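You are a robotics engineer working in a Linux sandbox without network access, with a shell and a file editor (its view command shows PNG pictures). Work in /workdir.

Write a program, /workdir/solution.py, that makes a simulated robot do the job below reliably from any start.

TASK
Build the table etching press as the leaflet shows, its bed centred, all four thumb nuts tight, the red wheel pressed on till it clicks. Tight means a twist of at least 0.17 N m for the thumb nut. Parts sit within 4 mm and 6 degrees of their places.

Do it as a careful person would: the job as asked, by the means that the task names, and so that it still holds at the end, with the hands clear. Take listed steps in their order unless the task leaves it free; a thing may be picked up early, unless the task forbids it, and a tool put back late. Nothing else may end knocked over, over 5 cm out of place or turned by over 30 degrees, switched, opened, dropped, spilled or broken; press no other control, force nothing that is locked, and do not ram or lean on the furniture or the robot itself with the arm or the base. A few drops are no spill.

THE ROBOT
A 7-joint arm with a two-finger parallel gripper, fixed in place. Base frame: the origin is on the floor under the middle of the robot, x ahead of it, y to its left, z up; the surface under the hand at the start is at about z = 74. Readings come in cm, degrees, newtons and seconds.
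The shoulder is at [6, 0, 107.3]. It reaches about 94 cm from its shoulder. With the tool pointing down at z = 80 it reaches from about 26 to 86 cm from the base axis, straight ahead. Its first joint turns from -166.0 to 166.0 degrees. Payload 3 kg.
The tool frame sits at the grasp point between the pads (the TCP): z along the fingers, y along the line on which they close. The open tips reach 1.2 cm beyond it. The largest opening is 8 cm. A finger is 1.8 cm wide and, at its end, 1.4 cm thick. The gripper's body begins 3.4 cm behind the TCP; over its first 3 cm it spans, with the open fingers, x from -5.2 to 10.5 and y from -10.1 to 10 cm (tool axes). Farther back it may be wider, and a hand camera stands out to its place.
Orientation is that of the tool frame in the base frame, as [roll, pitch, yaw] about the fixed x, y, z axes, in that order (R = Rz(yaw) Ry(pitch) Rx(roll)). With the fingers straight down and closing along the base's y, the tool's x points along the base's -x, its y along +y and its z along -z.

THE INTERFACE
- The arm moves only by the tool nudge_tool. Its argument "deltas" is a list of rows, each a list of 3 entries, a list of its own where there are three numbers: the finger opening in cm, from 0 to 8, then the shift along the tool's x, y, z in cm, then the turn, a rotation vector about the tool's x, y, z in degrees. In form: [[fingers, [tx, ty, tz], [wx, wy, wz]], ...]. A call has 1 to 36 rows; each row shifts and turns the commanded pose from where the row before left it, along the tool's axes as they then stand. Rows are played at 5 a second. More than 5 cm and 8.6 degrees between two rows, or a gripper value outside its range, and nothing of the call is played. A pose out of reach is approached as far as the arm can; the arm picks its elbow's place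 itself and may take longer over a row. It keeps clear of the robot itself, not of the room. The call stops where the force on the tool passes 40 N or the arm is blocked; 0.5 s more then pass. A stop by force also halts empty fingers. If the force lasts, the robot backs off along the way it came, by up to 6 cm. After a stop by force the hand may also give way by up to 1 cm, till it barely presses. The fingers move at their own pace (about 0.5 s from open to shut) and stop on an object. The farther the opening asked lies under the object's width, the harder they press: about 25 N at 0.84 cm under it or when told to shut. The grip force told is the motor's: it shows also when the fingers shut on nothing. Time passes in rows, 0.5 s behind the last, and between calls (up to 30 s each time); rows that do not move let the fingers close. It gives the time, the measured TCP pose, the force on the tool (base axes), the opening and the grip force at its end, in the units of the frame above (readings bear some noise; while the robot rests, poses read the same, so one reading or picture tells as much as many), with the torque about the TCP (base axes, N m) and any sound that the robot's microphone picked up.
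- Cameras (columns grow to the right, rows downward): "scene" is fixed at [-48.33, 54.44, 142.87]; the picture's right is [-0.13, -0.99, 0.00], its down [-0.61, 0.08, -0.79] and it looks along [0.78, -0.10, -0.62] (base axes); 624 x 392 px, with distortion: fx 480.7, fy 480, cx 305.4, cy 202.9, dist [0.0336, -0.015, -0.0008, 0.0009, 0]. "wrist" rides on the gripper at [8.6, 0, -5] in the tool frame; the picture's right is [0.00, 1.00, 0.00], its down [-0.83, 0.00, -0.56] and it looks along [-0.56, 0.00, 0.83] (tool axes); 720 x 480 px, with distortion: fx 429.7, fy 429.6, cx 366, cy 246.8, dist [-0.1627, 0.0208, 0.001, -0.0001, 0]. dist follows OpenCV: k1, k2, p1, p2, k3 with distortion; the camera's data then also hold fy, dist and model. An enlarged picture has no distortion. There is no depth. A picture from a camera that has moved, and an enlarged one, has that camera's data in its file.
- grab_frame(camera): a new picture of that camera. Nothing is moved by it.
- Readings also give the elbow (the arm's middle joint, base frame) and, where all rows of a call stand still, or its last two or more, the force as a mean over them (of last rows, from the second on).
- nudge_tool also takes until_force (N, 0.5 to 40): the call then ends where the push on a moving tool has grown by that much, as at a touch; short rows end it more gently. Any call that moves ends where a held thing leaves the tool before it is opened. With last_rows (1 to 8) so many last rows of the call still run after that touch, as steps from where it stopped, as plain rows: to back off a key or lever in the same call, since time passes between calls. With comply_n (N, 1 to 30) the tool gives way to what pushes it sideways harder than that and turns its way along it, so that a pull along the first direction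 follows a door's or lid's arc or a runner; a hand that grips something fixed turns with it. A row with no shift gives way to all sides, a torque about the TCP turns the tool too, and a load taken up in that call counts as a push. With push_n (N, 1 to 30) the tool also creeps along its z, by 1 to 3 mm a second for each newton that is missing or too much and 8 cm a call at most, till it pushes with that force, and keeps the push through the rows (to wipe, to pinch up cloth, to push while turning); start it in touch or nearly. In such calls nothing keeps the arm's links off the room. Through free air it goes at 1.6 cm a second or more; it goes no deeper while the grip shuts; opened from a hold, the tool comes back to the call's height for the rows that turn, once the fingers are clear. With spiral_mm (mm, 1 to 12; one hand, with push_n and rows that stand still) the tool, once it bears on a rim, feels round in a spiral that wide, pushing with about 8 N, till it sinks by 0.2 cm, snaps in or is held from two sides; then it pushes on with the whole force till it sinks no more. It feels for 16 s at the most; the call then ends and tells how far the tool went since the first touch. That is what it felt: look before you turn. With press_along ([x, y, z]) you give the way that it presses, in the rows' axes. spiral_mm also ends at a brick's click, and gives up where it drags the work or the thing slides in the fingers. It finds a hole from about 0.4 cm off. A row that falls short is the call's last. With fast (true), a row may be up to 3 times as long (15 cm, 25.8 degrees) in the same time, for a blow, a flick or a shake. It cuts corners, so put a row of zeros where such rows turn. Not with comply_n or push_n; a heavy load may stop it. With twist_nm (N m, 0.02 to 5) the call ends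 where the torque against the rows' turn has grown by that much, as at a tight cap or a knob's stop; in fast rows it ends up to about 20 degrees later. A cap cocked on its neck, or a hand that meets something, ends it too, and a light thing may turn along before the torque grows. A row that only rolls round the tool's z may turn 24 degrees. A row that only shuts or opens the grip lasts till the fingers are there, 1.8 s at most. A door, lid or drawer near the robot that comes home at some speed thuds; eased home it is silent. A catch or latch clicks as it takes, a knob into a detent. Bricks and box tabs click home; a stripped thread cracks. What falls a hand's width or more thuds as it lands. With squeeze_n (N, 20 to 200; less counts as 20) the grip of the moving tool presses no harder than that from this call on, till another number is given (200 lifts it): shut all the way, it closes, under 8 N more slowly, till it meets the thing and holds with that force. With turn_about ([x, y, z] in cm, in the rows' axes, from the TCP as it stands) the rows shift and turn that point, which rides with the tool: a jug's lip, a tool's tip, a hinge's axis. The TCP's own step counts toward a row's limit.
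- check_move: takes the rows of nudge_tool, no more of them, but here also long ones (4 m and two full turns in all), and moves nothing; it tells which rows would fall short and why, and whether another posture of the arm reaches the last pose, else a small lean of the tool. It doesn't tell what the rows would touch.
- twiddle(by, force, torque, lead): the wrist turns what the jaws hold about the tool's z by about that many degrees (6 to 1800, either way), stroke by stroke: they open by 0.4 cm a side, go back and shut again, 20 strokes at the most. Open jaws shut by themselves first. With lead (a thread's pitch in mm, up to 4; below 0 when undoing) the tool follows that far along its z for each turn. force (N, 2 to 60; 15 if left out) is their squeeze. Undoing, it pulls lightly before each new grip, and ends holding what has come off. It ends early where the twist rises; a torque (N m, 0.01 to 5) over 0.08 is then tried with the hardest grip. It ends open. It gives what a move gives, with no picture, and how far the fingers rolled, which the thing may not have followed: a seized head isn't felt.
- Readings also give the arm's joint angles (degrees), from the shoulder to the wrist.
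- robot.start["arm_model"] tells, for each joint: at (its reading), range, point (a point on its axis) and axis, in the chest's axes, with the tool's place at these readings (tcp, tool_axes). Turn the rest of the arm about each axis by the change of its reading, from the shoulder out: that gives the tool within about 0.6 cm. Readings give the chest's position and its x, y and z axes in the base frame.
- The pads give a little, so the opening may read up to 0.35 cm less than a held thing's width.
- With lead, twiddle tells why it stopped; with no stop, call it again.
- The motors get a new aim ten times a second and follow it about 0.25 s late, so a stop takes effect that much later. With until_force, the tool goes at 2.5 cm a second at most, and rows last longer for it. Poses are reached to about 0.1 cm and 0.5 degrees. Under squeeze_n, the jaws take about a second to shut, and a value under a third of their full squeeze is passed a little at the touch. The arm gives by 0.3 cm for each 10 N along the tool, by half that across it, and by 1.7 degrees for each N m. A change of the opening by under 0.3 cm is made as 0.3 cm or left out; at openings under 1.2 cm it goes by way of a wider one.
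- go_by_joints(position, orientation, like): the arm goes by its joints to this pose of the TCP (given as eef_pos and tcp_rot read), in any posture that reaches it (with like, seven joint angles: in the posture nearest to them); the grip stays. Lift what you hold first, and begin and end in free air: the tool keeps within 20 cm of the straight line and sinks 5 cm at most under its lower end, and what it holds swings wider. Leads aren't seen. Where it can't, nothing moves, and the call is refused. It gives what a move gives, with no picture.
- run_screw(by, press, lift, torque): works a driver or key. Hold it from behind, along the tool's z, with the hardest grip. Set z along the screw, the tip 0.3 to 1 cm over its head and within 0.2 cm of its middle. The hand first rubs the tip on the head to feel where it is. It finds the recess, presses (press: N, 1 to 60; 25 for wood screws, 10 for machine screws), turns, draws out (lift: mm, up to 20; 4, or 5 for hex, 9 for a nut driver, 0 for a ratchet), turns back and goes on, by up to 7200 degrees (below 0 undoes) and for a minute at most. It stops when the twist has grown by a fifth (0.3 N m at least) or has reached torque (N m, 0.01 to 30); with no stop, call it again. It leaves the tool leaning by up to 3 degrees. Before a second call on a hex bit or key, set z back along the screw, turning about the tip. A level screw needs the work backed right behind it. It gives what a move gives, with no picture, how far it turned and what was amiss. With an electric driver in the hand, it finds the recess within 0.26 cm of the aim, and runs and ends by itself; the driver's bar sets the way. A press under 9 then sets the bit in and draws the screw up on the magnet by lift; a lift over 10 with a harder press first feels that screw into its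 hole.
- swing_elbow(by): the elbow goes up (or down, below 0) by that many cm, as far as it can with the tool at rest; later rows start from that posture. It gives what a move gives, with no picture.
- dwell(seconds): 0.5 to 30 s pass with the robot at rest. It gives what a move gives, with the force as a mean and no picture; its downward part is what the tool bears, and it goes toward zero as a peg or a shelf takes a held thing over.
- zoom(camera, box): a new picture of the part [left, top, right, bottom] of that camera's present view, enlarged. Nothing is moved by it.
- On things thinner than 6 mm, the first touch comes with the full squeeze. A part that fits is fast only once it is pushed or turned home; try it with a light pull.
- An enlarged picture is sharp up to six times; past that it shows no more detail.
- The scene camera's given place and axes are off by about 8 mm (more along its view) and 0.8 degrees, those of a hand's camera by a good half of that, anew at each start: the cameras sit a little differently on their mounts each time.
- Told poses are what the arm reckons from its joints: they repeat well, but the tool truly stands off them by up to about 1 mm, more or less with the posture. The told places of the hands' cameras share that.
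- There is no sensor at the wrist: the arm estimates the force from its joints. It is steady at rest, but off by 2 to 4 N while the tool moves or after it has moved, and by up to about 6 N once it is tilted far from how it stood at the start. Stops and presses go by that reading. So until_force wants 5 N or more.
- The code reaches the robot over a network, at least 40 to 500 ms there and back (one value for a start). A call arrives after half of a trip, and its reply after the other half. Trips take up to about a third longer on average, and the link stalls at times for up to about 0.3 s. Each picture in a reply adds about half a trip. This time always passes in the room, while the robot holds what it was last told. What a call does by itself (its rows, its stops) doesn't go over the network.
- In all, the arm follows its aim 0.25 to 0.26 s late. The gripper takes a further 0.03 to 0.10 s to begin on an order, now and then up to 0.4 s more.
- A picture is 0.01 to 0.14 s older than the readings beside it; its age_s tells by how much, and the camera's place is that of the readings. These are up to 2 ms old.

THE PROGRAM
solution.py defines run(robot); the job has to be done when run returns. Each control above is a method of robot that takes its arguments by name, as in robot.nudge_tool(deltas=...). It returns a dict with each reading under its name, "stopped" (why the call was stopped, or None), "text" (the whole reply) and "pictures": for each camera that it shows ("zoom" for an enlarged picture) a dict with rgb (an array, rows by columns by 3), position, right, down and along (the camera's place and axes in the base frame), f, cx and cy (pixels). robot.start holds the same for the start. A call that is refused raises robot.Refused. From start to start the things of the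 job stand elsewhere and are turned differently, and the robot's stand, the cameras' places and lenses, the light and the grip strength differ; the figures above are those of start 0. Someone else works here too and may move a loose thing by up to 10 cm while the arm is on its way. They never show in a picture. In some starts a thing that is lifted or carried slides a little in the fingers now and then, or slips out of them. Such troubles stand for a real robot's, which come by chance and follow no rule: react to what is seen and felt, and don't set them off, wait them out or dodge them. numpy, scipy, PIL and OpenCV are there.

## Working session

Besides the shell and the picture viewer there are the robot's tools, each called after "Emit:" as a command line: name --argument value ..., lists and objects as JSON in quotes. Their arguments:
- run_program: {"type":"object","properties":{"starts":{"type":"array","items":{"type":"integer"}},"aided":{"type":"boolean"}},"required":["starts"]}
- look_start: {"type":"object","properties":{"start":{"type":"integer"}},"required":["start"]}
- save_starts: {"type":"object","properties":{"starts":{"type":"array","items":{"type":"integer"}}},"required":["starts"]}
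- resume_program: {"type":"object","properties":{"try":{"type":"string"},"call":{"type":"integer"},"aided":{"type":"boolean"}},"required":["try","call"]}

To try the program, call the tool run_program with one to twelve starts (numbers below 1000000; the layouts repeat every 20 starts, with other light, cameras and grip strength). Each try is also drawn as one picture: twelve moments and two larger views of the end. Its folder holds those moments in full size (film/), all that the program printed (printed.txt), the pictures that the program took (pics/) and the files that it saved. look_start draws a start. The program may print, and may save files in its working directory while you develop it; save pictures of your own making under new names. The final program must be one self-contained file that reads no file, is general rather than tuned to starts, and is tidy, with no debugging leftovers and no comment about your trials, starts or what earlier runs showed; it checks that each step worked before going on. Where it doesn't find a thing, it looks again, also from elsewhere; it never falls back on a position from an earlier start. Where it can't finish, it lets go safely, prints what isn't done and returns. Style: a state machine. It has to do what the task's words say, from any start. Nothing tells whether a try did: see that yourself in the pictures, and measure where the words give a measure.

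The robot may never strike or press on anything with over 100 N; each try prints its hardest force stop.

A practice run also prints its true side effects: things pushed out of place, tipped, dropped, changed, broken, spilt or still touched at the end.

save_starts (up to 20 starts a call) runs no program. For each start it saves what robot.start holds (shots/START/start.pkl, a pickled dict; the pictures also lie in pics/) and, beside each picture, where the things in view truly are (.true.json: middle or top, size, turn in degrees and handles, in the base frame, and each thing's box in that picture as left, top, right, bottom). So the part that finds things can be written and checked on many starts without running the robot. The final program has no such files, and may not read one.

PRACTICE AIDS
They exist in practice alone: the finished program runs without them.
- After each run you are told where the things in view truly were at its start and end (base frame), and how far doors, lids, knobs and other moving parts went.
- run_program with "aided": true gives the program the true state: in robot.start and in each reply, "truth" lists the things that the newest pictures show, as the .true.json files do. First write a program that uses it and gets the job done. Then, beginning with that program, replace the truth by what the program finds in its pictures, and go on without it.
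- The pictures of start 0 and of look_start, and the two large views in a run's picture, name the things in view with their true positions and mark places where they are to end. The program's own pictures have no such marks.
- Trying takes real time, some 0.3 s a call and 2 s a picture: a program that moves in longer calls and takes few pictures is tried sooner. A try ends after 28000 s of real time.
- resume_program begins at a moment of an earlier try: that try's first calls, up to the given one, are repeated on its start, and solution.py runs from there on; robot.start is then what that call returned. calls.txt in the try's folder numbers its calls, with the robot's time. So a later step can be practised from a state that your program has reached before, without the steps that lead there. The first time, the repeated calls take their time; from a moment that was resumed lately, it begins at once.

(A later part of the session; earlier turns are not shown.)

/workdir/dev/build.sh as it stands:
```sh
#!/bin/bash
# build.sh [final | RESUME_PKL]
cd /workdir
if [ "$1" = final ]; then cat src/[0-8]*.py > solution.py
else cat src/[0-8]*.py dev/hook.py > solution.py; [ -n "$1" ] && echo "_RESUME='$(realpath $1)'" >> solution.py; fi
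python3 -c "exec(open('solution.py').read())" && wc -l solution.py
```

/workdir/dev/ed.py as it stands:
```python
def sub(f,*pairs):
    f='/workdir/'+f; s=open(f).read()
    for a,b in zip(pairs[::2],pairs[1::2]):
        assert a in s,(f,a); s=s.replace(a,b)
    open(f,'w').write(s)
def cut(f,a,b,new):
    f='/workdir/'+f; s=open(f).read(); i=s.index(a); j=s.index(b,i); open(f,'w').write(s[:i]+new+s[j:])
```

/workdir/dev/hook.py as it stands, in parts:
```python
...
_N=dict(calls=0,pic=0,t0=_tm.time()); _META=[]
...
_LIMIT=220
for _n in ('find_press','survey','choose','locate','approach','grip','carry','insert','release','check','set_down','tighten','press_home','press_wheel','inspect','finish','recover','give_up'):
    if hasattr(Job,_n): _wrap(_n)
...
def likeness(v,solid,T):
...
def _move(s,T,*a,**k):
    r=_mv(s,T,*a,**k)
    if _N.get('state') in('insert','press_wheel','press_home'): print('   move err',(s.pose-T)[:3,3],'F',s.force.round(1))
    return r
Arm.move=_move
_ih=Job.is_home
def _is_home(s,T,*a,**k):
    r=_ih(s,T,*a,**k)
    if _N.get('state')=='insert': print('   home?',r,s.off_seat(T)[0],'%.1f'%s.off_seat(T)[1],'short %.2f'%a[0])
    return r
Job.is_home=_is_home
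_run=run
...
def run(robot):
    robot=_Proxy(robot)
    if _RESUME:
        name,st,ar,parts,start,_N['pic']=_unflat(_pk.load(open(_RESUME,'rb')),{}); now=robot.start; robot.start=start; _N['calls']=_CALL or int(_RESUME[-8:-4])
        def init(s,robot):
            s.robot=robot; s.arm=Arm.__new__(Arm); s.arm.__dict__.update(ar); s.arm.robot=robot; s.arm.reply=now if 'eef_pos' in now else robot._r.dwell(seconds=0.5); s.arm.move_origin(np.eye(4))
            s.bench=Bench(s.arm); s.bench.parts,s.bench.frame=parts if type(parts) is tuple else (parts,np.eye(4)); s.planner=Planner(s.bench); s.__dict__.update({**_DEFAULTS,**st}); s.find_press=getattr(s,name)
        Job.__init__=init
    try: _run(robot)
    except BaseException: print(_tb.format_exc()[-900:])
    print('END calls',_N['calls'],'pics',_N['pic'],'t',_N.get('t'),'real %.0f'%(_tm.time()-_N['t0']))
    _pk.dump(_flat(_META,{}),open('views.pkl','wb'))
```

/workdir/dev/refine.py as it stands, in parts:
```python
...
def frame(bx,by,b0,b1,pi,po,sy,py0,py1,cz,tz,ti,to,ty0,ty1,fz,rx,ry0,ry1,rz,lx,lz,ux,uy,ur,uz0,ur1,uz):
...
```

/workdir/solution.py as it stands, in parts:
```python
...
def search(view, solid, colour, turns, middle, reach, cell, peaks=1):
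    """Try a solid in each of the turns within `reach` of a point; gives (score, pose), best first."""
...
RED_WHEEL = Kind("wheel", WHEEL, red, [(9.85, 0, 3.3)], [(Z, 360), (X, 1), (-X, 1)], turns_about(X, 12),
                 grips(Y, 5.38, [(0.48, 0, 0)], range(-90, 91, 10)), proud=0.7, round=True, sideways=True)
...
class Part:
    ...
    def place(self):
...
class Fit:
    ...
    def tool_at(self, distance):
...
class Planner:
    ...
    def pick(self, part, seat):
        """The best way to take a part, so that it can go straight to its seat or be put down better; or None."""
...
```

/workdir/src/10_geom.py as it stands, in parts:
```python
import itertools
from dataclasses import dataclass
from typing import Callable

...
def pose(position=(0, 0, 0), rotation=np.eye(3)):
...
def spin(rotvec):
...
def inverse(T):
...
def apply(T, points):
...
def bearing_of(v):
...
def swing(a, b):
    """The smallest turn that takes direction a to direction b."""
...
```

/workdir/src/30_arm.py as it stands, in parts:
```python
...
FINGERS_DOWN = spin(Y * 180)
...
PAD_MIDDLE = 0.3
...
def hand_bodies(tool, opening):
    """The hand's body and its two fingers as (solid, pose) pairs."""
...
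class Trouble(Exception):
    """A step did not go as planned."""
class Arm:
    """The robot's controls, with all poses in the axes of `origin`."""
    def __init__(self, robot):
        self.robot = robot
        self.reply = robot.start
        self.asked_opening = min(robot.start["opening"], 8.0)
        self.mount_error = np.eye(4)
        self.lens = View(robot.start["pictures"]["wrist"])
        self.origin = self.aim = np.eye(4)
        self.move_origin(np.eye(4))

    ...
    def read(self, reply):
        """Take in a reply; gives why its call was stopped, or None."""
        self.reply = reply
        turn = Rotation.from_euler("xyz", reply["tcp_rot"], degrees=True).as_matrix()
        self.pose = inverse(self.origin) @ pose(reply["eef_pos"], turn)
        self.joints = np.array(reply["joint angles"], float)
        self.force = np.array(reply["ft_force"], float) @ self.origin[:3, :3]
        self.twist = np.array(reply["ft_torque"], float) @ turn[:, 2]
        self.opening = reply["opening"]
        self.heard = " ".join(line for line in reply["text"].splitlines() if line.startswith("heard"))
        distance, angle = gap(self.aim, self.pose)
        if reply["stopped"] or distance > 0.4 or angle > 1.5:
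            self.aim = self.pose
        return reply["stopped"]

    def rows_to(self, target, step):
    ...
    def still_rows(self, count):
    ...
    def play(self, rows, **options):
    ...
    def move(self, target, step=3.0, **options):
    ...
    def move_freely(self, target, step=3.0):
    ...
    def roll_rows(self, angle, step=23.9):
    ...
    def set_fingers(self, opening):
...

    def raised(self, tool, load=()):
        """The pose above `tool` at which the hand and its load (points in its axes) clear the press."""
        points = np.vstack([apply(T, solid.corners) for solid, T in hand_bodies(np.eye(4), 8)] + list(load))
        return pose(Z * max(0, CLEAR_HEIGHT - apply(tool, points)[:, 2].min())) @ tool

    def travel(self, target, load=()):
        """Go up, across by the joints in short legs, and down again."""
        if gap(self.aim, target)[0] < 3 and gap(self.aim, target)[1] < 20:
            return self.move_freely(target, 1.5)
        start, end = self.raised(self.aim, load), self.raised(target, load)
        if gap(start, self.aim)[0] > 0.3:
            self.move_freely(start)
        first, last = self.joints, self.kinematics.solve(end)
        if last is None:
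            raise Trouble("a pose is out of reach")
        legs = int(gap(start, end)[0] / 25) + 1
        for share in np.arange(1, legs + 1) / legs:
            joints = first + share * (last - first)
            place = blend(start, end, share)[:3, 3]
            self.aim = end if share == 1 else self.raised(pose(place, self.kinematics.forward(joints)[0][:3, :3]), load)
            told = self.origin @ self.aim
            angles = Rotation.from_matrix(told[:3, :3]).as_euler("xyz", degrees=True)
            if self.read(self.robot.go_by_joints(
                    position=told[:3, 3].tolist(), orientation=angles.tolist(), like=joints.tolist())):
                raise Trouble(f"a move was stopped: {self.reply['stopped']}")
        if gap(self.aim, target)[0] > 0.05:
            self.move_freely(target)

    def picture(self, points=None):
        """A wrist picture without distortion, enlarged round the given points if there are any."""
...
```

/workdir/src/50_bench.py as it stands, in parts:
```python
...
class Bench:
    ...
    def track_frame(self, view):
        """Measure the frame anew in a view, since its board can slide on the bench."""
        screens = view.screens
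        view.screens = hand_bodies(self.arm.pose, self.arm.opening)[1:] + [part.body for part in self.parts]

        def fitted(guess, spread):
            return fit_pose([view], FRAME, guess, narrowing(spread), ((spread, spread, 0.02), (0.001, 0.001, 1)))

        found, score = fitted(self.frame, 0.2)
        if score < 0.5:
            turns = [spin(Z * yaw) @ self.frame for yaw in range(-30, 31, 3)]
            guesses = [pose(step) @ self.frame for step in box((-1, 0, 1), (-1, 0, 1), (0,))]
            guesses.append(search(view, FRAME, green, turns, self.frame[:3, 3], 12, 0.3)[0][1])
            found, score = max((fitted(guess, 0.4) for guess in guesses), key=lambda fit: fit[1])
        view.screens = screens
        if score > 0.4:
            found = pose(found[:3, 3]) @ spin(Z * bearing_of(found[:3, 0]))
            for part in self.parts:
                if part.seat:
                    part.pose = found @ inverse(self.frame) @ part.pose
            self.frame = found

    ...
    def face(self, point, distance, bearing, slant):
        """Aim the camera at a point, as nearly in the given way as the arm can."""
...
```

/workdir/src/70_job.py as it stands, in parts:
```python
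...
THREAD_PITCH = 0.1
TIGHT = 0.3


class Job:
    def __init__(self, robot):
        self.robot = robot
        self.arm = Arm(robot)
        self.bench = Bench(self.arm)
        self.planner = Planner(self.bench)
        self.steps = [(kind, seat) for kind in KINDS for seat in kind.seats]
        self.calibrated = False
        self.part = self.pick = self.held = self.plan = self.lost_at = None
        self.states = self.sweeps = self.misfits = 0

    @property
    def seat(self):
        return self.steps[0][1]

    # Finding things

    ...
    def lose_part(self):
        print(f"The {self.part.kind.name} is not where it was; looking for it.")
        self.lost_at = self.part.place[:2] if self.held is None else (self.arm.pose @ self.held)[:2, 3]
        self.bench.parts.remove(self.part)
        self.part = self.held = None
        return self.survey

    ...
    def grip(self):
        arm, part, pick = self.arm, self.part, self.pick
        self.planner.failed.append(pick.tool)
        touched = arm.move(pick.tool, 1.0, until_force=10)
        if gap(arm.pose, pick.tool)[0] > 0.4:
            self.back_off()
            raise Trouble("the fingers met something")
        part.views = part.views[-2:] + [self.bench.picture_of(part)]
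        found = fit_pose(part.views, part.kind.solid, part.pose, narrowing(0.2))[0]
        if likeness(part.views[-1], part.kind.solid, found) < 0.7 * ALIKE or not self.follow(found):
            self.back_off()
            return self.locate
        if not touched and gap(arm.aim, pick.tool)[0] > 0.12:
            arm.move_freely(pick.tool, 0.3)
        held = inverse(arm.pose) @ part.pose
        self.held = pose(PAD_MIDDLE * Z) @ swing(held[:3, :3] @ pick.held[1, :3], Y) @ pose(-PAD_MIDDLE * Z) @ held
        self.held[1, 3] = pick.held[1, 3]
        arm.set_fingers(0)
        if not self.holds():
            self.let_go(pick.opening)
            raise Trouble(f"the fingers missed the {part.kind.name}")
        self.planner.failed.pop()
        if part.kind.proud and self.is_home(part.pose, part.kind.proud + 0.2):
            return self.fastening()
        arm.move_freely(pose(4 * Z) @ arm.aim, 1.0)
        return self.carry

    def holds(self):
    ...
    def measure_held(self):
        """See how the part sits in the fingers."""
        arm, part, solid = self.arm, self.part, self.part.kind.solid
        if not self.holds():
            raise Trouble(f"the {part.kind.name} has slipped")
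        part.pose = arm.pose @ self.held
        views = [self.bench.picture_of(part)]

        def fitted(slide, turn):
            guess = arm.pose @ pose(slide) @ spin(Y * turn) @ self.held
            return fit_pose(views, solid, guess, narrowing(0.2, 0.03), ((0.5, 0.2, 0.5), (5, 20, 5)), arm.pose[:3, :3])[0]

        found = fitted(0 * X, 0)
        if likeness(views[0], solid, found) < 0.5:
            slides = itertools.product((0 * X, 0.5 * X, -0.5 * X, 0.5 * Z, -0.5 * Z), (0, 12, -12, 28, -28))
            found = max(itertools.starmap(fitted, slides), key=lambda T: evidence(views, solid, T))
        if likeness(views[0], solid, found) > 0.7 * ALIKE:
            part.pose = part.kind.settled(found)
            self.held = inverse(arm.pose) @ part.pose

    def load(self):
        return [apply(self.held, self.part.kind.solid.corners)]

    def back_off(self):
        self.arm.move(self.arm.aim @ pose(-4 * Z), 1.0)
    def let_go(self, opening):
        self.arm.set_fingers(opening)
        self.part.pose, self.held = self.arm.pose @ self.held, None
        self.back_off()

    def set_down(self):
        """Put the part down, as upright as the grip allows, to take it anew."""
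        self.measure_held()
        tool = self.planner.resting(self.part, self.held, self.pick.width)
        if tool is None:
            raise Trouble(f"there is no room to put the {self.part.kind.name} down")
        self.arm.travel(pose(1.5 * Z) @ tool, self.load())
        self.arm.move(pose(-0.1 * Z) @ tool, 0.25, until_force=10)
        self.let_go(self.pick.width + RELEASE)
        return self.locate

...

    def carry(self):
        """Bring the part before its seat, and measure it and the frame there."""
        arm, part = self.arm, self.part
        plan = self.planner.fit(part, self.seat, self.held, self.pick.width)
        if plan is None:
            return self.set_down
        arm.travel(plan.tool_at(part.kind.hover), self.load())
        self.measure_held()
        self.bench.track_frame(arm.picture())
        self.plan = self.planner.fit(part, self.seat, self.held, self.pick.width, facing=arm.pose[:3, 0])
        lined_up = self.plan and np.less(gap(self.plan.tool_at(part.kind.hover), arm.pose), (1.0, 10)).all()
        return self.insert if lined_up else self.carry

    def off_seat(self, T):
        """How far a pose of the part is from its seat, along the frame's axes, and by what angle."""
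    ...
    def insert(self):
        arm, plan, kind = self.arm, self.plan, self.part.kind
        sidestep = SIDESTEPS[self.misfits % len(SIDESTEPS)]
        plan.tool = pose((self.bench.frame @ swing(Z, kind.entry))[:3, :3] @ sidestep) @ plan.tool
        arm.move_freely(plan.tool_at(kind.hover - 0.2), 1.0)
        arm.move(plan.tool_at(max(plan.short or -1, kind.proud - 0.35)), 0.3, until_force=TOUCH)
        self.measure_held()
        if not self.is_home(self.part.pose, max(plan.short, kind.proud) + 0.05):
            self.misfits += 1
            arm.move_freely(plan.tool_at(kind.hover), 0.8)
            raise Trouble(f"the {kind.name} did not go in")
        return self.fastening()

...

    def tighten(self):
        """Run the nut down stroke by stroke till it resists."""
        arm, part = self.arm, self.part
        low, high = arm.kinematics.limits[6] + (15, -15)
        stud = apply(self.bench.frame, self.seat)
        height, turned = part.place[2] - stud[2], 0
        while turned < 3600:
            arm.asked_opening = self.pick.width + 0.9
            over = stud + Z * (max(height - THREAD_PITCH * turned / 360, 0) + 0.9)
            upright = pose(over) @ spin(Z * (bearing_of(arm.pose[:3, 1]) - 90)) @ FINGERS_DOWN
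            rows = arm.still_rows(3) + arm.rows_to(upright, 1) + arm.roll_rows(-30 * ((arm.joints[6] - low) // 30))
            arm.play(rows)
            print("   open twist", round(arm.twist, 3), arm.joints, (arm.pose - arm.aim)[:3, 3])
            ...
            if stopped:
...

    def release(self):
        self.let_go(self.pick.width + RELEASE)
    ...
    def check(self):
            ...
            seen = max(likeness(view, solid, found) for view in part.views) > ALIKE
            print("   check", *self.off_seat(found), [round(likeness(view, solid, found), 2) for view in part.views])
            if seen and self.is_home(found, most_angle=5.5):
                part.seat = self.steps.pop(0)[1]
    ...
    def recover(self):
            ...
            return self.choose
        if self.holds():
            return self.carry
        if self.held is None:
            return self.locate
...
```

```bash
cd /workdir && python3 - <<'E'
exec(open('dev/ed.py').read())
sub('src/30_arm.py',
'''        self.heard = " ".join(line for line in reply["text"].splitlines() if line.startswith("heard"))
''','''        self.heard = ([self.heard] + re.findall(r"heard: (.*)", reply["text"]))[-1]
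''',
'''        self.mount_error = np.eye(4)
''','''        self.mount_error = np.eye(4)
        self.heard = ""                 # the latest sound
        self.load = np.zeros((0, 3))    # corners of what the fingers hold, in the tool's axes
''',
'''    def raised(self, tool, load=()):
        """The pose above `tool` at which the hand and its load (points in its axes) clear the press."""
        points = np.vstack([apply(T, solid.corners) for solid, T in hand_bodies(np.eye(4), 8)] + list(load))
''','''    def raised(self, tool):
        """The pose above `tool` at which the hand and its load clear the press."""
        points = np.vstack([apply(T, solid.corners) for solid, T in hand_bodies(np.eye(4), 8)] + [self.load])
''',
'def travel(self, target, load=()):','def travel(self, target):',
'self.raised(self.aim, load), self.raised(target, load)','self.raised(self.aim), self.raised(target)',
'[:3, :3]), load)','[:3, :3]))')
sub('src/10_geom.py','import itertools\n','import itertools\nimport re\n')
sub('src/50_bench.py','        if score < 0.5:\n','        if score < 0.53:\n','        if score > 0.4:\n            found = pose(','        if score > 0.5:\n            found = pose(')
sub('src/70_job.py',
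'''    def load(self):
        return [apply(self.held, self.part.kind.solid.corners)]

''','',
', self.load())',')',
'''        self.part = self.pick = self.held = self.plan = self.lost_at = None
        self.states = self.sweeps = self.misfits = 0
''','''        self.part = self.pick = self.held = self.plan = self.lost_at = None
        self.states = self.sweeps = self.misfits = 0

    def hold(self, held):
        """Note the part's pose in the tool's axes, or None where the fingers are empty."""
        self.held = held
        self.arm.load = np.zeros((0, 3)) if held is None else apply(held, self.part.kind.solid.corners)
''',
'''        self.part = self.held = None
''','''        self.hold(None)
        self.part = None
''',
'''        self.held = pose(PAD_MIDDLE * Z) @ swing(held[:3, :3] @ pick.held[1, :3], Y) @ pose(-PAD_MIDDLE * Z) @ held
        self.held[1, 3] = pick.held[1, 3]
''','''        held = pose(PAD_MIDDLE * Z) @ swing(held[:3, :3] @ pick.held[1, :3], Y) @ pose(-PAD_MIDDLE * Z) @ held
        held[1, 3] = pick.held[1, 3]
        self.hold(held)
''',
'''            self.held = inverse(arm.pose) @ part.pose
''','''            self.hold(inverse(arm.pose) @ part.pose)
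''',
'''        self.part.pose, self.held = self.arm.pose @ self.held, None
''','''        self.part.pose = self.arm.pose @ self.held
        self.hold(None)
''',
'''        arm.move_freely(pose(4 * Z) @ arm.aim, 1.0)
        return self.carry
''','''        arm.move_freely(pose(4 * Z) @ arm.aim, 1.0)
        return self.sight_frame
''',
'''    def carry(self):
''','''    def sight_frame(self):
        """Measure the frame from above where the held part will hide it at its seat."""
        if self.part.kind.sideways:
            self.bench.face(apply(self.bench.frame, (0, 5, 4)), 34, 90, 20)
            self.part.pose = self.arm.pose @ self.held
            self.bench.track_frame(self.arm.picture())
        return self.carry

    def carry(self):
''',
'''        self.bench.track_frame(arm.picture())
        self.plan =''','''        if not part.kind.sideways:
            self.bench.track_frame(arm.picture())
        self.plan =''',
'''        if self.holds():
            return self.carry
''','''        if self.holds():
            return self.sight_frame
''',
'''        arm.move_freely(plan.tool_at(kind.hover - 0.2), 1.0)
''','''        arm.move_freely(plan.tool_at(kind.hover - 0.2), 1.0)
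        arm.heard = ""
''')
cut('src/70_job.py','    def tighten(self):','    def release(self):','''    def regrip_nut(self):
        """Open, wind the wrist back and take the nut anew, squarely over its stud; gives the room to turn."""
        arm = self.arm
        low, high = arm.kinematics.limits[6] + (12, -12)
        stud = apply(self.bench.frame, self.seat)
        self.part.pose = pose(stud + Z * max(self.part.place[2] - stud[2], 0))
        upright = pose(self.part.place + 0.8 * Z) @ spin(Z * (bearing_of(arm.pose[:3, 1]) - 90)) @ FINGERS_DOWN
        arm.asked_opening = self.pick.width + 0.9
        back = NUT_FLAT * ((arm.joints[6] - low) // NUT_FLAT)
        arm.play(arm.still_rows(3) + arm.rows_to(upright, 1) + arm.roll_rows(-back))
        arm.set_fingers(0)
        self.hold(inverse(arm.pose) @ self.part.pose)
        if not self.holds():
            raise Trouble("the thumb nut has come off its stud")
        return NUT_FLAT * ((high - arm.joints[6]) // NUT_FLAT)

    def tighten(self):
        """Run the nut down stroke by stroke till it resists."""
        arm = self.arm
        for _ in range(MOST_STROKES):
            stroke = self.regrip_nut()
            lead = THREAD_PITCH * stroke / 360
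            pace = 23.9 if self.off_seat(self.part.pose)[0] @ Z > 0.15 else 10
            resists = arm.play(arm.rows_to(arm.aim @ pose(lead * Z), 1) + arm.roll_rows(stroke, pace), twist_nm=TIGHT)
            if resists:
                return self.try_nut
            self.part.pose = pose(-lead * Z) @ self.part.pose
        self.misfits += 1
        arm.move(pose(2 * Z) @ arm.aim, 0.2, until_force=10)
        raise Trouble("the thumb nut does not come tight")

    def try_nut(self):
        """Turn on in small steps till the wrist, at rest, bears the twist of a tight nut."""
        arm = self.arm
        self.regrip_nut()
        for _ in range(20):
            arm.play(arm.roll_rows(4) + arm.still_rows(1))
            if -arm.twist > TIGHT:
                return self.release
        return self.tighten

    def press_wheel(self):
        """Push the wheel on in small steps till it clicks."""
        arm, outward = self.arm, self.bench.frame[:3, 0]
        for _ in range(14):
            if re.search("snap|click", arm.heard):
                return self.release
            arm.move(pose(-0.08 * outward) @ arm.aim)
        self.misfits += 1
        arm.move(pose(self.part.kind.hover * outward) @ arm.aim, 0.3)
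        raise Trouble("the wheel did not click")

''')
sub('src/70_job.py','TIGHT = 0.3\n','TIGHT = 0.3\nNUT_FLAT = 30\nMOST_STROKES = 14\n')
sub('dev/hook.py',"'tighten','press_home',","'tighten','try_nut','press_home',","s.arm.__dict__.update(ar);","s.arm.__dict__.update({**dict(heard='',load=np.zeros((0,3))),**ar});",
"print('   move err',(s.pose-T)[:3,3],'F',s.force.round(1))\n    return r\n","print('   move err',(s.pose-T)[:3,3],'F',s.force.round(1))\n    return r\n_pl=Arm.play\ndef _play(s,rows,**k):\n    r=_pl(s,rows,**k)\n    if 'twist_nm' in k or (_N.get('state')=='try_nut' and len(rows)==2): print(' %.0f:%.2f'%(sum(x[2][2] for x in rows),s.twist),end='')\n    return r\nArm.play=_play\n")
E
cat > dev/e1.py <<'E'
_CALL=358
_ch=Job.choose
def _choose(s):
    if len(s.steps)>1: s.steps=[(RED_WHEEL,RED_WHEEL.seats[0])]
    return _ch(s)
Job.choose=_choose
_tt=Job.tighten
def _t(s):
    if not _N.get('once'): _N['once']=1; s.part.pose=pose(s.seat); s.arm.aim=s.arm.pose
    return _tt(s)
Job.tighten=_t
RED_WHEEL.proud=1.6
_LIMIT=16
E
dev/build.sh runs/013_start7/state_0329.pkl && cat dev/e1.py >> solution.py && sed -i 's/for _ in range(14):/for _ in range(26):/' solution.py
```

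```text
1731 solution.py
```

Emit:
resume_program --try "013_start7" --call 358

```text
start 7: the program ran to its end; ended at 720 s after 57 calls; force stops 0; side effects: none; picture: runs/016_start7/film.png
truly, at the start (base frame, cm): bronze lower bearing middle [18.1, 59.6, 75.0], turned -127.0 degrees; nylon upper bearing middle [7.8, 49.1, 75.2], turned -30.0 degrees; black yoke middle [20.5, 48.1, 76.2], turned 45.0 degrees; bronze lower bearing middle [12.5, 53.1, 75.0], turned 66.0 degrees; nylon upper bearing middle [33.8, 18.2, 75.8], turned 126.0 degrees; black yoke middle [27.6, 41.0, 76.2], turned 45.0 degrees; dark drive roller middle [34.0, 53.0, 76.5], turned -135.0 degrees; bright top roller middle [28.6, 49.1, 76.5], turned -134.0 degrees; press bed middle [55.9, 17.0, 77.1], turned -45.0 degrees; thumb nut middle [41.8, 8.7, 74.7], turned -45.0 degrees; thumb nut middle [62.8, 6.4, 74.9], turned 134.0 degrees; thumb nut middle [59.2, 2.2, 75.2], turned -136.0 degrees; thumb nut middle [70.0, 13.4, 75.0], turned -73.0 degrees; red hand wheel middle [41.9, 16.2, 77.5], turned 45.0 degrees; table press frame middle [42.8, 32.9, 80.4], turned -45.0 degrees; table etching press leaflet middle [54.0, 54.3, 87.3], turned -45.0 degrees
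truly, at the end (base frame, cm): bronze lower bearing middle [47.4, 28.2, 77.7], turned 135.0 degrees; nylon upper bearing middle [38.2, 37.5, 82.5], turned -45.0 degrees; black yoke middle [38.1, 37.5, 84.3], turned -45.0 degrees; bronze lower bearing middle [38.0, 37.6, 77.7], turned -45.0 degrees; nylon upper bearing middle [47.5, 28.2, 82.5], turned 135.0 degrees; black yoke middle [47.4, 28.2, 84.3], turned 135.0 degrees; dark drive roller middle [43.4, 32.2, 78.2], turned -135.0 degrees; bright top roller middle [42.8, 33.0, 82.0], turned -135.0 degrees; press bed middle [42.8, 32.9, 81.0], turned -45.0 degrees; thumb nut middle [39.9, 39.4, 85.4], turned 109.0 degrees; thumb nut middle [62.8, 6.4, 74.9], turned 134.0 degrees; thumb nut middle [59.2, 2.2, 75.2], turned -136.0 degrees; thumb nut middle [70.0, 13.4, 75.0], turned -73.0 degrees; red hand wheel middle [49.6, 25.9, 78.2], turned 45.0 degrees; table press frame middle [42.8, 32.9, 80.4], turned -45.0 degrees; table press board middle [41.4, 31.5, 75.0], turned -45.0 degrees
0.01 score 0.79
   check [ 0.01 -0.03  0.06] 0.6895071203799638 [0.87]
== choose call 372 pic 100 t=658 real=61 
== approach call 372 pic 100 t=658 real=61 wheel [ 11.23 -12.49   2.76] tilt 2
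   identify pic 101 wheel [ 11.25 -12.4    2.63] tilt 2 [0.66 0.69]
   follow pic 101 True like 0.69 [ 0.02  0.09 -0.12] [0.  0.1 0.4]
== grip call 377 pic 101 t=667 real=69 wheel [ 11.25 -12.4    2.63] tilt 2
   follow pic 102 True like 0.76 [ 0.01  0.02 -0.02] [-0.  -0.3 -0.1]
   frame pic 103 [ 0.03 -0.06 -0.  ] -0.04 score 0.74
== carry call 384 pic 103 t=682 real=88 wheel [-0.02  0.82 28.27] tilt 44
   held pic 104 like 0.88 at [-0.38 -0.    0.49] moved [ 0.05 -0.   -0.09] [-0.3 -2.2 -0.1] open 5.23 grip 27.9
== insert call 387 pic 104 t=688 real=99 wheel [12.85 -0.04  3.34] tilt 2
   move err [0.09 0.   0.06] F [-1.8  1.6 -1.2]
   move err [-0.03  0.03 -0.01] F [-0.6  1.2 -1.4]
   held pic 105 like 0.90 at [-0.38 -0.    0.48] moved [ 0.01 -0.   -0.  ] [-0.1  0.   0. ] open 5.23 grip 27.9
   home? True [ 1.22  0.04 -0.01] 0.2 short 1.65
== press_wheel call 390 pic 105 t=691 real=106 wheel [11.11 -0.03  3.29] tilt 0
   move err [-0.04  0.01  0.02] F [-0.2  1.2 -1.2]
   move err [-0.03  0.03 -0.02] F [ 0.4  1.4 -1.8]
   move err [ 0.05  0.03 -0.02] F [ 0.1  1.6 -1.8]
   move err [-0.08  0.03 -0.03] F [-0.2  1.8 -0.7]
   move err [ 0.03  0.03 -0.03] F [-0.4  1.8 -0.6]
   move err [-0.03 -0.02  0.01] F [ 0.5  2.2 -3.9]
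   move err [ 0.04 -0.02  0.01] F [ 0.   2.1 -4.2]
   move err [-0.03  0.02 -0.03] F [-0.4  1.8 -2.7]
   move err [ 0.06  0.01 -0.03] F [-0.3  1.8 -2.4]
   move err [-0.01  0.01 -0.02] F [ 0.9  1.6 -4.3]
   move err [-0.06 -0.02 -0.02] F [ 0.4  2.2 -3.7]
   move err [ 0.    0.03 -0.03] F [ 1.   2.1 -5.1]
   move err [-0.03  0.01 -0.05] F [-0.1  2.8 -2.4]
   move err [-0.02 -0.03 -0.04] F [ 0.3  2.4 -3.6]
   move err [ 0.06 -0.02 -0.05] F [ 0.4  2.3 -3.3]
   move err [ 0.1   0.01 -0.05] F [ 2.4  2.4 -2.3]
   move err [ 0.18  0.04 -0.02] F [ 2.8  2.2 -2.4]
   [call 408 nudge_tool] stop: None ['heard: snap']
   move err [ 0.18  0.02 -0.08] F [ 3.5  3.8 -2.7]
== release call 408 pic 105 t=708 real=161 wheel [11.11 -0.03  3.29] tilt 0
== check call 410 pic 105 t=711 real=165 wheel [ 9.68 -0.05  3.25] tilt 0
   frame pic 106 [-0.02 -0.03  0.  ] 0.14 score 0.68
   check [-0.02 -0.06 -0.  ] 2.2255707355728984 [0.69]
== choose call 413 pic 106 t=716 real=170 
== finish call 413 pic 106 t=716 real=170 
The press is built.
END calls 415 pics 106 t 719.5 real 172
```

```bash
cd /workdir && head -8 runs/016_start7/printed.txt | cut -c1-300
```

```text
== tighten call 358 pic 99 t=0 real=3 thumb nut [-6.6  2.6 10.5] tilt 0
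   [call 361 nudge_tool] stop: stopped in row 4: the torque grew by the amount asked; the commanded pose is now the measu 
 270:0.05== try_nut call 361 pic 99 t=641 real=18 thumb nut [-6.6  2.6 10.5] tilt 0
 4:-0.20 4:-0.17 4:-0.27 4:-0.25 4:-0.43== release call 368 pic 99 t=650 real=54 thumb nut [-6.6  2.6 10.5] tilt 0
== check call 370 pic 99 t=653 real=58 thumb nut [-6.58  2.63 10.48] tilt 0
   frame pic 100 [-0.02 -0.    0.  ] -0.01 score 0.79
   check [ 0.01 -0.03  0.06] 0.6895071203799638 [0.87]
== choose call 372 pic 100 t=658 real=61 
```

```bash
cd /workdir && python3 - <<'E'
exec(open('dev/ed.py').read())
sub('src/70_job.py','''            print("   check", *self.off_seat(found), [round(likeness(view, solid, found), 2) for view in part.views])
''','')
sub('dev/hook.py',"""    return r
Job.is_home""","""    if _N.get('state')=='check' and k: print('   check',r,s.off_seat(T)[0],'%.1f'%s.off_seat(T)[1],'like %.2f'%_N.get('like',0))
    return r
Job.is_home""",
"""    try: _run(robot)
    except BaseException: print(_tb.format_exc()[-900:])
    print('END calls'""","""    import io,contextlib
    log=open('log.txt','w',buffering=1)
    with contextlib.redirect_stdout(log):
        try: _run(robot)
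        except BaseException: print('Setback: CRASH',_tb.format_exc()[-700:].replace('\\n','|'))
    log.close()
    print(''.join([l[:750] for l in open('log.txt') if l.startswith(('Setback','The ','Not '))][-12:]),end='')
    print('END calls'""")
E
dev/build.sh
```

```text
1735 solution.py
```

Emit:
run_program --starts '[20,23]'

```text
start 20: the program ran to its end; ended at 1258 s after 639 calls; force stops 0; side effects: none; picture: runs/017_start20/film.png
truly, at the start (base frame, cm): bronze lower bearing middle [2.6, 72.4, 75.0], turned 75.0 degrees; nylon upper bearing middle [0.3, 63.3, 75.2], turned 177.0 degrees; black yoke middle [13.4, 69.3, 76.2], turned 45.0 degrees; bronze lower bearing middle [13.0, 78.5, 75.5], turned 26.0 degrees; nylon upper bearing middle [28.3, 79.4, 75.8], turned 178.0 degrees; black yoke middle [20.5, 62.2, 76.2], turned 45.0 degrees; dark drive roller middle [26.9, 74.2, 76.5], turned -135.0 degrees; bright top roller middle [21.6, 70.4, 76.5], turned -134.0 degrees; press bed middle [59.6, 38.7, 76.7], turned 134.0 degrees; thumb nut middle [54.3, 15.7, 74.7], turned -43.0 degrees; thumb nut middle [58.4, 25.2, 74.7], turned 150.0 degrees; thumb nut middle [52.0, 21.6, 74.7], turned -8.0 degrees; thumb nut middle [40.4, 25.5, 74.7], turned -16.0 degrees; red hand wheel middle [34.8, 37.4, 77.5], turned 45.0 degrees; table press frame middle [35.7, 54.1, 80.4], turned -45.0 degrees; table press board middle [34.3, 52.7, 75.0], turned -45.0 degrees
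truly, at the end (base frame, cm): bronze lower bearing middle [31.2, 59.0, 77.7], turned -46.0 degrees; nylon upper bearing middle [31.2, 58.9, 82.5], turned 134.0 degrees; black yoke middle [40.4, 49.5, 84.3], turned 135.0 degrees; bronze lower bearing middle [40.5, 49.5, 77.7], turned 134.0 degrees; nylon upper bearing middle [40.4, 49.4, 82.5], turned -46.0 degrees; black yoke middle [31.2, 59.0, 84.3], turned 134.0 degrees; dark drive roller middle [36.5, 53.6, 78.2], turned -136.0 degrees; bright top roller middle [35.8, 54.3, 82.0], turned -136.0 degrees; press bed middle [35.9, 54.1, 81.0], turned -46.0 degrees; thumb nut middle [29.3, 57.1, 85.4], turned -10.0 degrees; thumb nut middle [33.1, 60.7, 85.4], turned -158.0 degrees; thumb nut middle [42.3, 51.3, 85.4], turned 76.0 degrees; thumb nut middle [38.6, 47.6, 85.4], turned -13.0 degrees; red hand wheel middle [42.7, 47.2, 78.2], turned 44.0 degrees; table press frame middle [35.8, 54.2, 80.4], turned -46.0 degrees; table press board middle [34.4, 52.7, 75.0], turned -45.0 degrees
Setback: the dark roller did not go in
Setback: the dark roller did not go in
Setback: the dark roller did not go in
The nylon bearing is not where it was; looking for it.
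Setback: the thumb nut did not go in
Setback: the thumb nut did not go in
The press is built.
END calls 639 pics 149 t 1258.3 real 2278

start 23: the program ran to its end; ended at 1095 s after 620 calls; force stops 0; side effects: none; picture: runs/017_start23/film.png
truly, at the start (base frame, cm): bronze lower bearing middle [65.0, 49.2, 75.0], turned 44.0 degrees; nylon upper bearing middle [59.8, 29.9, 76.1], turned -34.0 degrees; black yoke middle [68.5, 39.5, 76.2], turned 0.0 degrees; bronze lower bearing middle [73.5, 46.7, 75.4], turned -116.0 degrees; nylon upper bearing middle [56.5, 11.9, 75.8], turned -66.0 degrees; black yoke middle [68.5, 29.5, 76.2], turned 0.0 degrees; dark drive roller middle [81.5, 33.4, 76.5], turned 180.0 degrees; bright top roller middle [75.0, 34.5, 76.5], turned -179.0 degrees; press bed middle [71.5, -7.5, 77.1], turned -90.0 degrees; thumb nut middle [58.2, -7.7, 75.6], turned -30.0 degrees; thumb nut middle [62.1, -16.5, 75.6], turned -132.0 degrees; thumb nut middle [73.0, -17.7, 75.6], turned -164.0 degrees; thumb nut middle [80.1, -16.2, 75.6], turned -90.0 degrees; red hand wheel middle [61.1, 1.8, 77.5], turned 0.0 degrees
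truly, at the end (base frame, cm): bronze lower bearing middle [73.6, 19.7, 77.7], turned 90.0 degrees; nylon upper bearing middle [73.5, 19.7, 82.5], turned -90.0 degrees; black yoke middle [73.6, 6.4, 84.3], turned -90.0 degrees; bronze lower bearing middle [73.6, 6.4, 77.7], turned 90.0 degrees; nylon upper bearing middle [73.5, 6.5, 82.5], turned -90.0 degrees; black yoke middle [73.5, 19.7, 84.3], turned 90.0 degrees; dark drive roller middle [73.6, 12.1, 78.2], turned 180.0 degrees; bright top roller middle [73.5, 13.0, 82.0], turned 0.0 degrees; press bed middle [73.6, 13.0, 81.0], turned 90.0 degrees; thumb nut middle [70.9, 19.6, 85.4], turned -34.0 degrees; thumb nut middle [76.1, 6.4, 85.5], turned -38.0 degrees; thumb nut middle [70.9, 6.4, 85.5], turned 113.0 degrees; thumb nut middle [76.1, 19.6, 85.4], turned -103.0 degrees; red hand wheel middle [73.6, 3.2, 78.2], turned 0.0 degrees; table press frame middle [73.5, 13.0, 80.4], turned -90.0 degrees; table press board middle [71.5, 13.0, 75.0], turned -90.0 degrees
Setback: the bronze bearing did not go in
The press is built.
END calls 620 pics 126 t 1094.8 real 2281
```

```bash
cd /workdir; grep -n "dark roller" runs/017_start20/log.txt | head -3; awk '/== approach.*dark roller/{f=1} /== approach.*bed/{f=0} f' runs/017_start20/log.txt | cut -c1-150 | grep -v "^== recover\|^   \[call" 
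```

```text
4:   identify pic 12 dark roller [-21.43   8.03   1.6 ] tilt 0 [0.64]
61:== approach call 128 pic 44 t=240 real=280 dark roller [-21.43   8.03   1.6 ] tilt 0
62:   identify pic 45 dark roller [-21.47   8.02   1.59] tilt 0 [0.62 0.47]
== approach call 128 pic 44 t=240 real=280 dark roller [-21.43   8.03   1.6 ] tilt 0
   identify pic 45 dark roller [-21.47   8.02   1.59] tilt 0 [0.62 0.47]
   follow pic 45 True like 0.47 [-0.04 -0.01 -0.01] [ 0.  -0.2 -0.2]
== grip call 133 pic 45 t=248 real=287 dark roller [-21.47   8.02   1.59] tilt 0
   follow pic 46 True like 0.54 [-0.03 -0.   -0.03] [0.  0.1 0. ]
== carry call 137 pic 46 t=256 real=298 dark roller [-21.49   8.02   1.56] tilt 0
   held pic 47 like 0.58 at [-1.41 -0.01  0.25] moved [-0.02 -0.01 -0.08] [ 8.  -0.7  0.2] open 2.95 grip 40.2
   frame pic 48 [-0.01  0.03  0.02] 0.01 score 0.68
== insert call 142 pic 48 t=261 real=305 dark roller [ 0.07  0.07 13.09] tilt 1
   move err [0.07 0.05 0.04] F [ 0.4 -1.7 -7.4]
   move err [0.05 0.01 1.53] F [-0.4 -1.9 -3.8]
   held pic 49 like 0.26 at [-1.3  -0.    0.37] moved [0.11 0.01 0.12] [-0.   7.2 -0.2] open 2.95 grip 40.2
   home? False [0.16 0.   1.05] 7.3 short 0.05
   move err [ 0.17  0.02 -0.07] F [-0.8 -0.1 -6.3]
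Setback: the dark roller did not go in
== carry call 146 pic 49 t=274 real=328 dark roller [0.16 0.03 4.37] tilt 7
   held pic 50 like 0.55 at [-1.27 -0.    0.39] moved [ 0.03 -0.    0.01] [ 0.2  0.3 -0. ] open 2.95 grip 39.6
   frame pic 51 [-0.04  0.02  0.01] 0.06 score 0.70
== insert call 149 pic 51 t=275 real=332 dark roller [ 0.14  0.07 12.9 ] tilt 0
   move err [ 0.14 -0.04 -0.09] F [ 0.7 -0.  -6.5]
   move err [0.26 0.09 0.37] F [ 0.9 -1.9  5.6]
   held pic 52 like 0.31 at [-1.22 -0.01  0.36] moved [ 0.05 -0.   -0.02] [-0.2  0.1  0. ] open 2.95 grip 40.9
   home? False [0.31 0.09 0.04] 0.3 short 0.05
   move err [ 0.02 -0.14 -0.57] F [-0.6  0.1 -7.5]
Setback: the dark roller did not go in
== carry call 153 pic 52 t=289 real=358 dark roller [0.27 0.11 3.35] tilt 0
   held pic 53 like 0.49 at [-1.19 -0.    0.42] moved [0.03 0.01 0.06] [ 0.3  0.7 -0.1] open 2.95 grip 39.9
   frame pic 54 [ 0.01  0.   -0.01] 0.05 score 0.71
== insert call 156 pic 54 t=290 real=364 dark roller [ 0.02  0.03 12.93] tilt 1
   move err [0.02 0.09 0.07] F [-0.2 -0.4 -6.5]
   move err [-0.02 -0.03  1.2 ] F [-0.4 -0.2 -4.3]
   held pic 55 like 0.52 at [-1.41 -0.01  0.24] moved [-0.22 -0.   -0.18] [ 0.4 -7.5 -0.1] open 2.95 grip 39.8
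   home? False [-0.12 -0.02  1.08] 8.2 short 0.05
   move err [ 0.   -0.01 -0.03] F [ 0.6  0.6 -6.5]
Setback: the dark roller did not go in
== carry call 160 pic 55 t=304 real=386 dark roller [-0.11 -0.02  4.37] tilt 8
   held pic 56 like 0.53 at [-1.41  0.01  0.23] moved [-0.    0.02 -0.  ] [ 0.3 -0.1 -0.1] open 2.95 grip 40.1
   frame pic 57 [ 0.01  0.03 -0.01] 0.07 score 0.65
== insert call 163 pic 57 t=305 real=390 dark roller [-0.    0.04 12.92] tilt 0
   move err [ 0.01  0.07 -0.06] F [-0.1 -0.1 -6.5]
   move err [-0.05  0.07  0.41] F [ 2.2 -4.  -4. ]
   held pic 58 like 0.54 at [-1.42 -0.    0.21] moved [-0.01 -0.01 -0.03] [ 0.1 -0.4  0.2] open 2.95 grip 40.3
   home? True [-0.16  0.09  0.1 ] 0.8 short 0.05
== release call 166 pic 58 t=314 real=405 dark roller [-0.15  0.11  3.39] tilt 1
== check call 168 pic 58 t=318 real=412 dark roller [-0.16  0.11  3.38] tilt 1
   frame pic 59 [-0.    0.02 -0.01] 0.04 score 0.64
   check True [-0.14  0.08 -0.02] 0.4 like 0.61
== choose call 171 pic 59 t=323 real=419 
```

```bash
cd /workdir && for r in 017_start20 017_start23; do echo $r; grep -o "== [a-z_]* call\|Setback\|^The " runs/$r/log.txt | sed 's/== //; s/ call//' | tr '\n' ' ' | sed 's/choose/\n/g; s/approach grip carry insert release check/OK/g; s/approach/ap/g'; echo; grep "home? False\|check False" runs/$r/log.txt; done
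```

```text
017_start20
find_press survey 
 OK 
 survey 
 OK 
 ap grip carry insert Setback recover carry insert Setback recover carry insert Setback recover carry insert release check 
 OK 
 OK 
 OK press_home check 
 ap locate The  survey 
 OK press_home check 
 OK 
 ap ap grip locate ap ap grip locate OK 
 ap grip carry insert tighten try_nut release check 
 ap grip carry insert tighten try_nut release check 
 ap grip carry insert Setback recover carry insert tighten try_nut release check 
 ap grip carry insert Setback recover carry insert tighten try_nut release check 
 ap grip carry insert press_wheel release check 
 finish The  
   home? False [0.16 0.   1.05] 7.3 short 0.05
   home? False [0.31 0.09 0.04] 0.3 short 0.05
   home? False [-0.12 -0.02  1.08] 8.2 short 0.05
   check False [ 0.   -0.04  0.74] 2.2 like 0.76
   check False [-0.03  0.    0.65] 2.5 like 0.70
   check False [ 0.   -0.12  0.34] 0.7 like 0.76
   check False [ 0.01 -0.13  0.76] 2.8 like 0.65
   check False [-0.06 -0.    0.42] 3.0 like 0.49
   check False [ 0.02 -0.28  0.59] 3.4 like 0.76
   home? False [-0.   -0.03  1.14] 0.6 short 0.75
   home? False [-0.01 -0.09  1.24] 0.2 short 0.75
017_start23
find_press survey 
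 OK 
 ap grip carry carry insert Setback recover carry insert release check 
 OK 
 OK 
 OK 
 OK press_home check 
 ap OK press_home check 
 OK 
 OK 
 ap grip carry insert tighten try_nut release check 
 ap grip carry insert tighten try_nut release check ap grip tighten try_nut release check 
 ap grip carry insert tighten try_nut tighten try_nut release check 
 ap grip carry insert tighten try_nut release check 
 ap grip carry insert press_wheel release check 
 finish The  
   home? False [-0.   -0.04  7.07] 4.2 short 3.35
   check False [ 0.01 -0.01  0.51] 2.6 like 0.77
   check False [0.01 0.02 0.48] 3.0 like 0.77
   check False [-0.   -0.02  0.54] 2.3 like 0.81
   check False [-0.01  0.    0.48] 2.3 like 0.50
   check False [-0.   -0.25  0.39] 2.2 like 0.79
   check False [-0.01 -0.02  0.37] 0.7 like 0.86
   check False [-0.01 -0.02  0.31] 0.3 like 0.83
```

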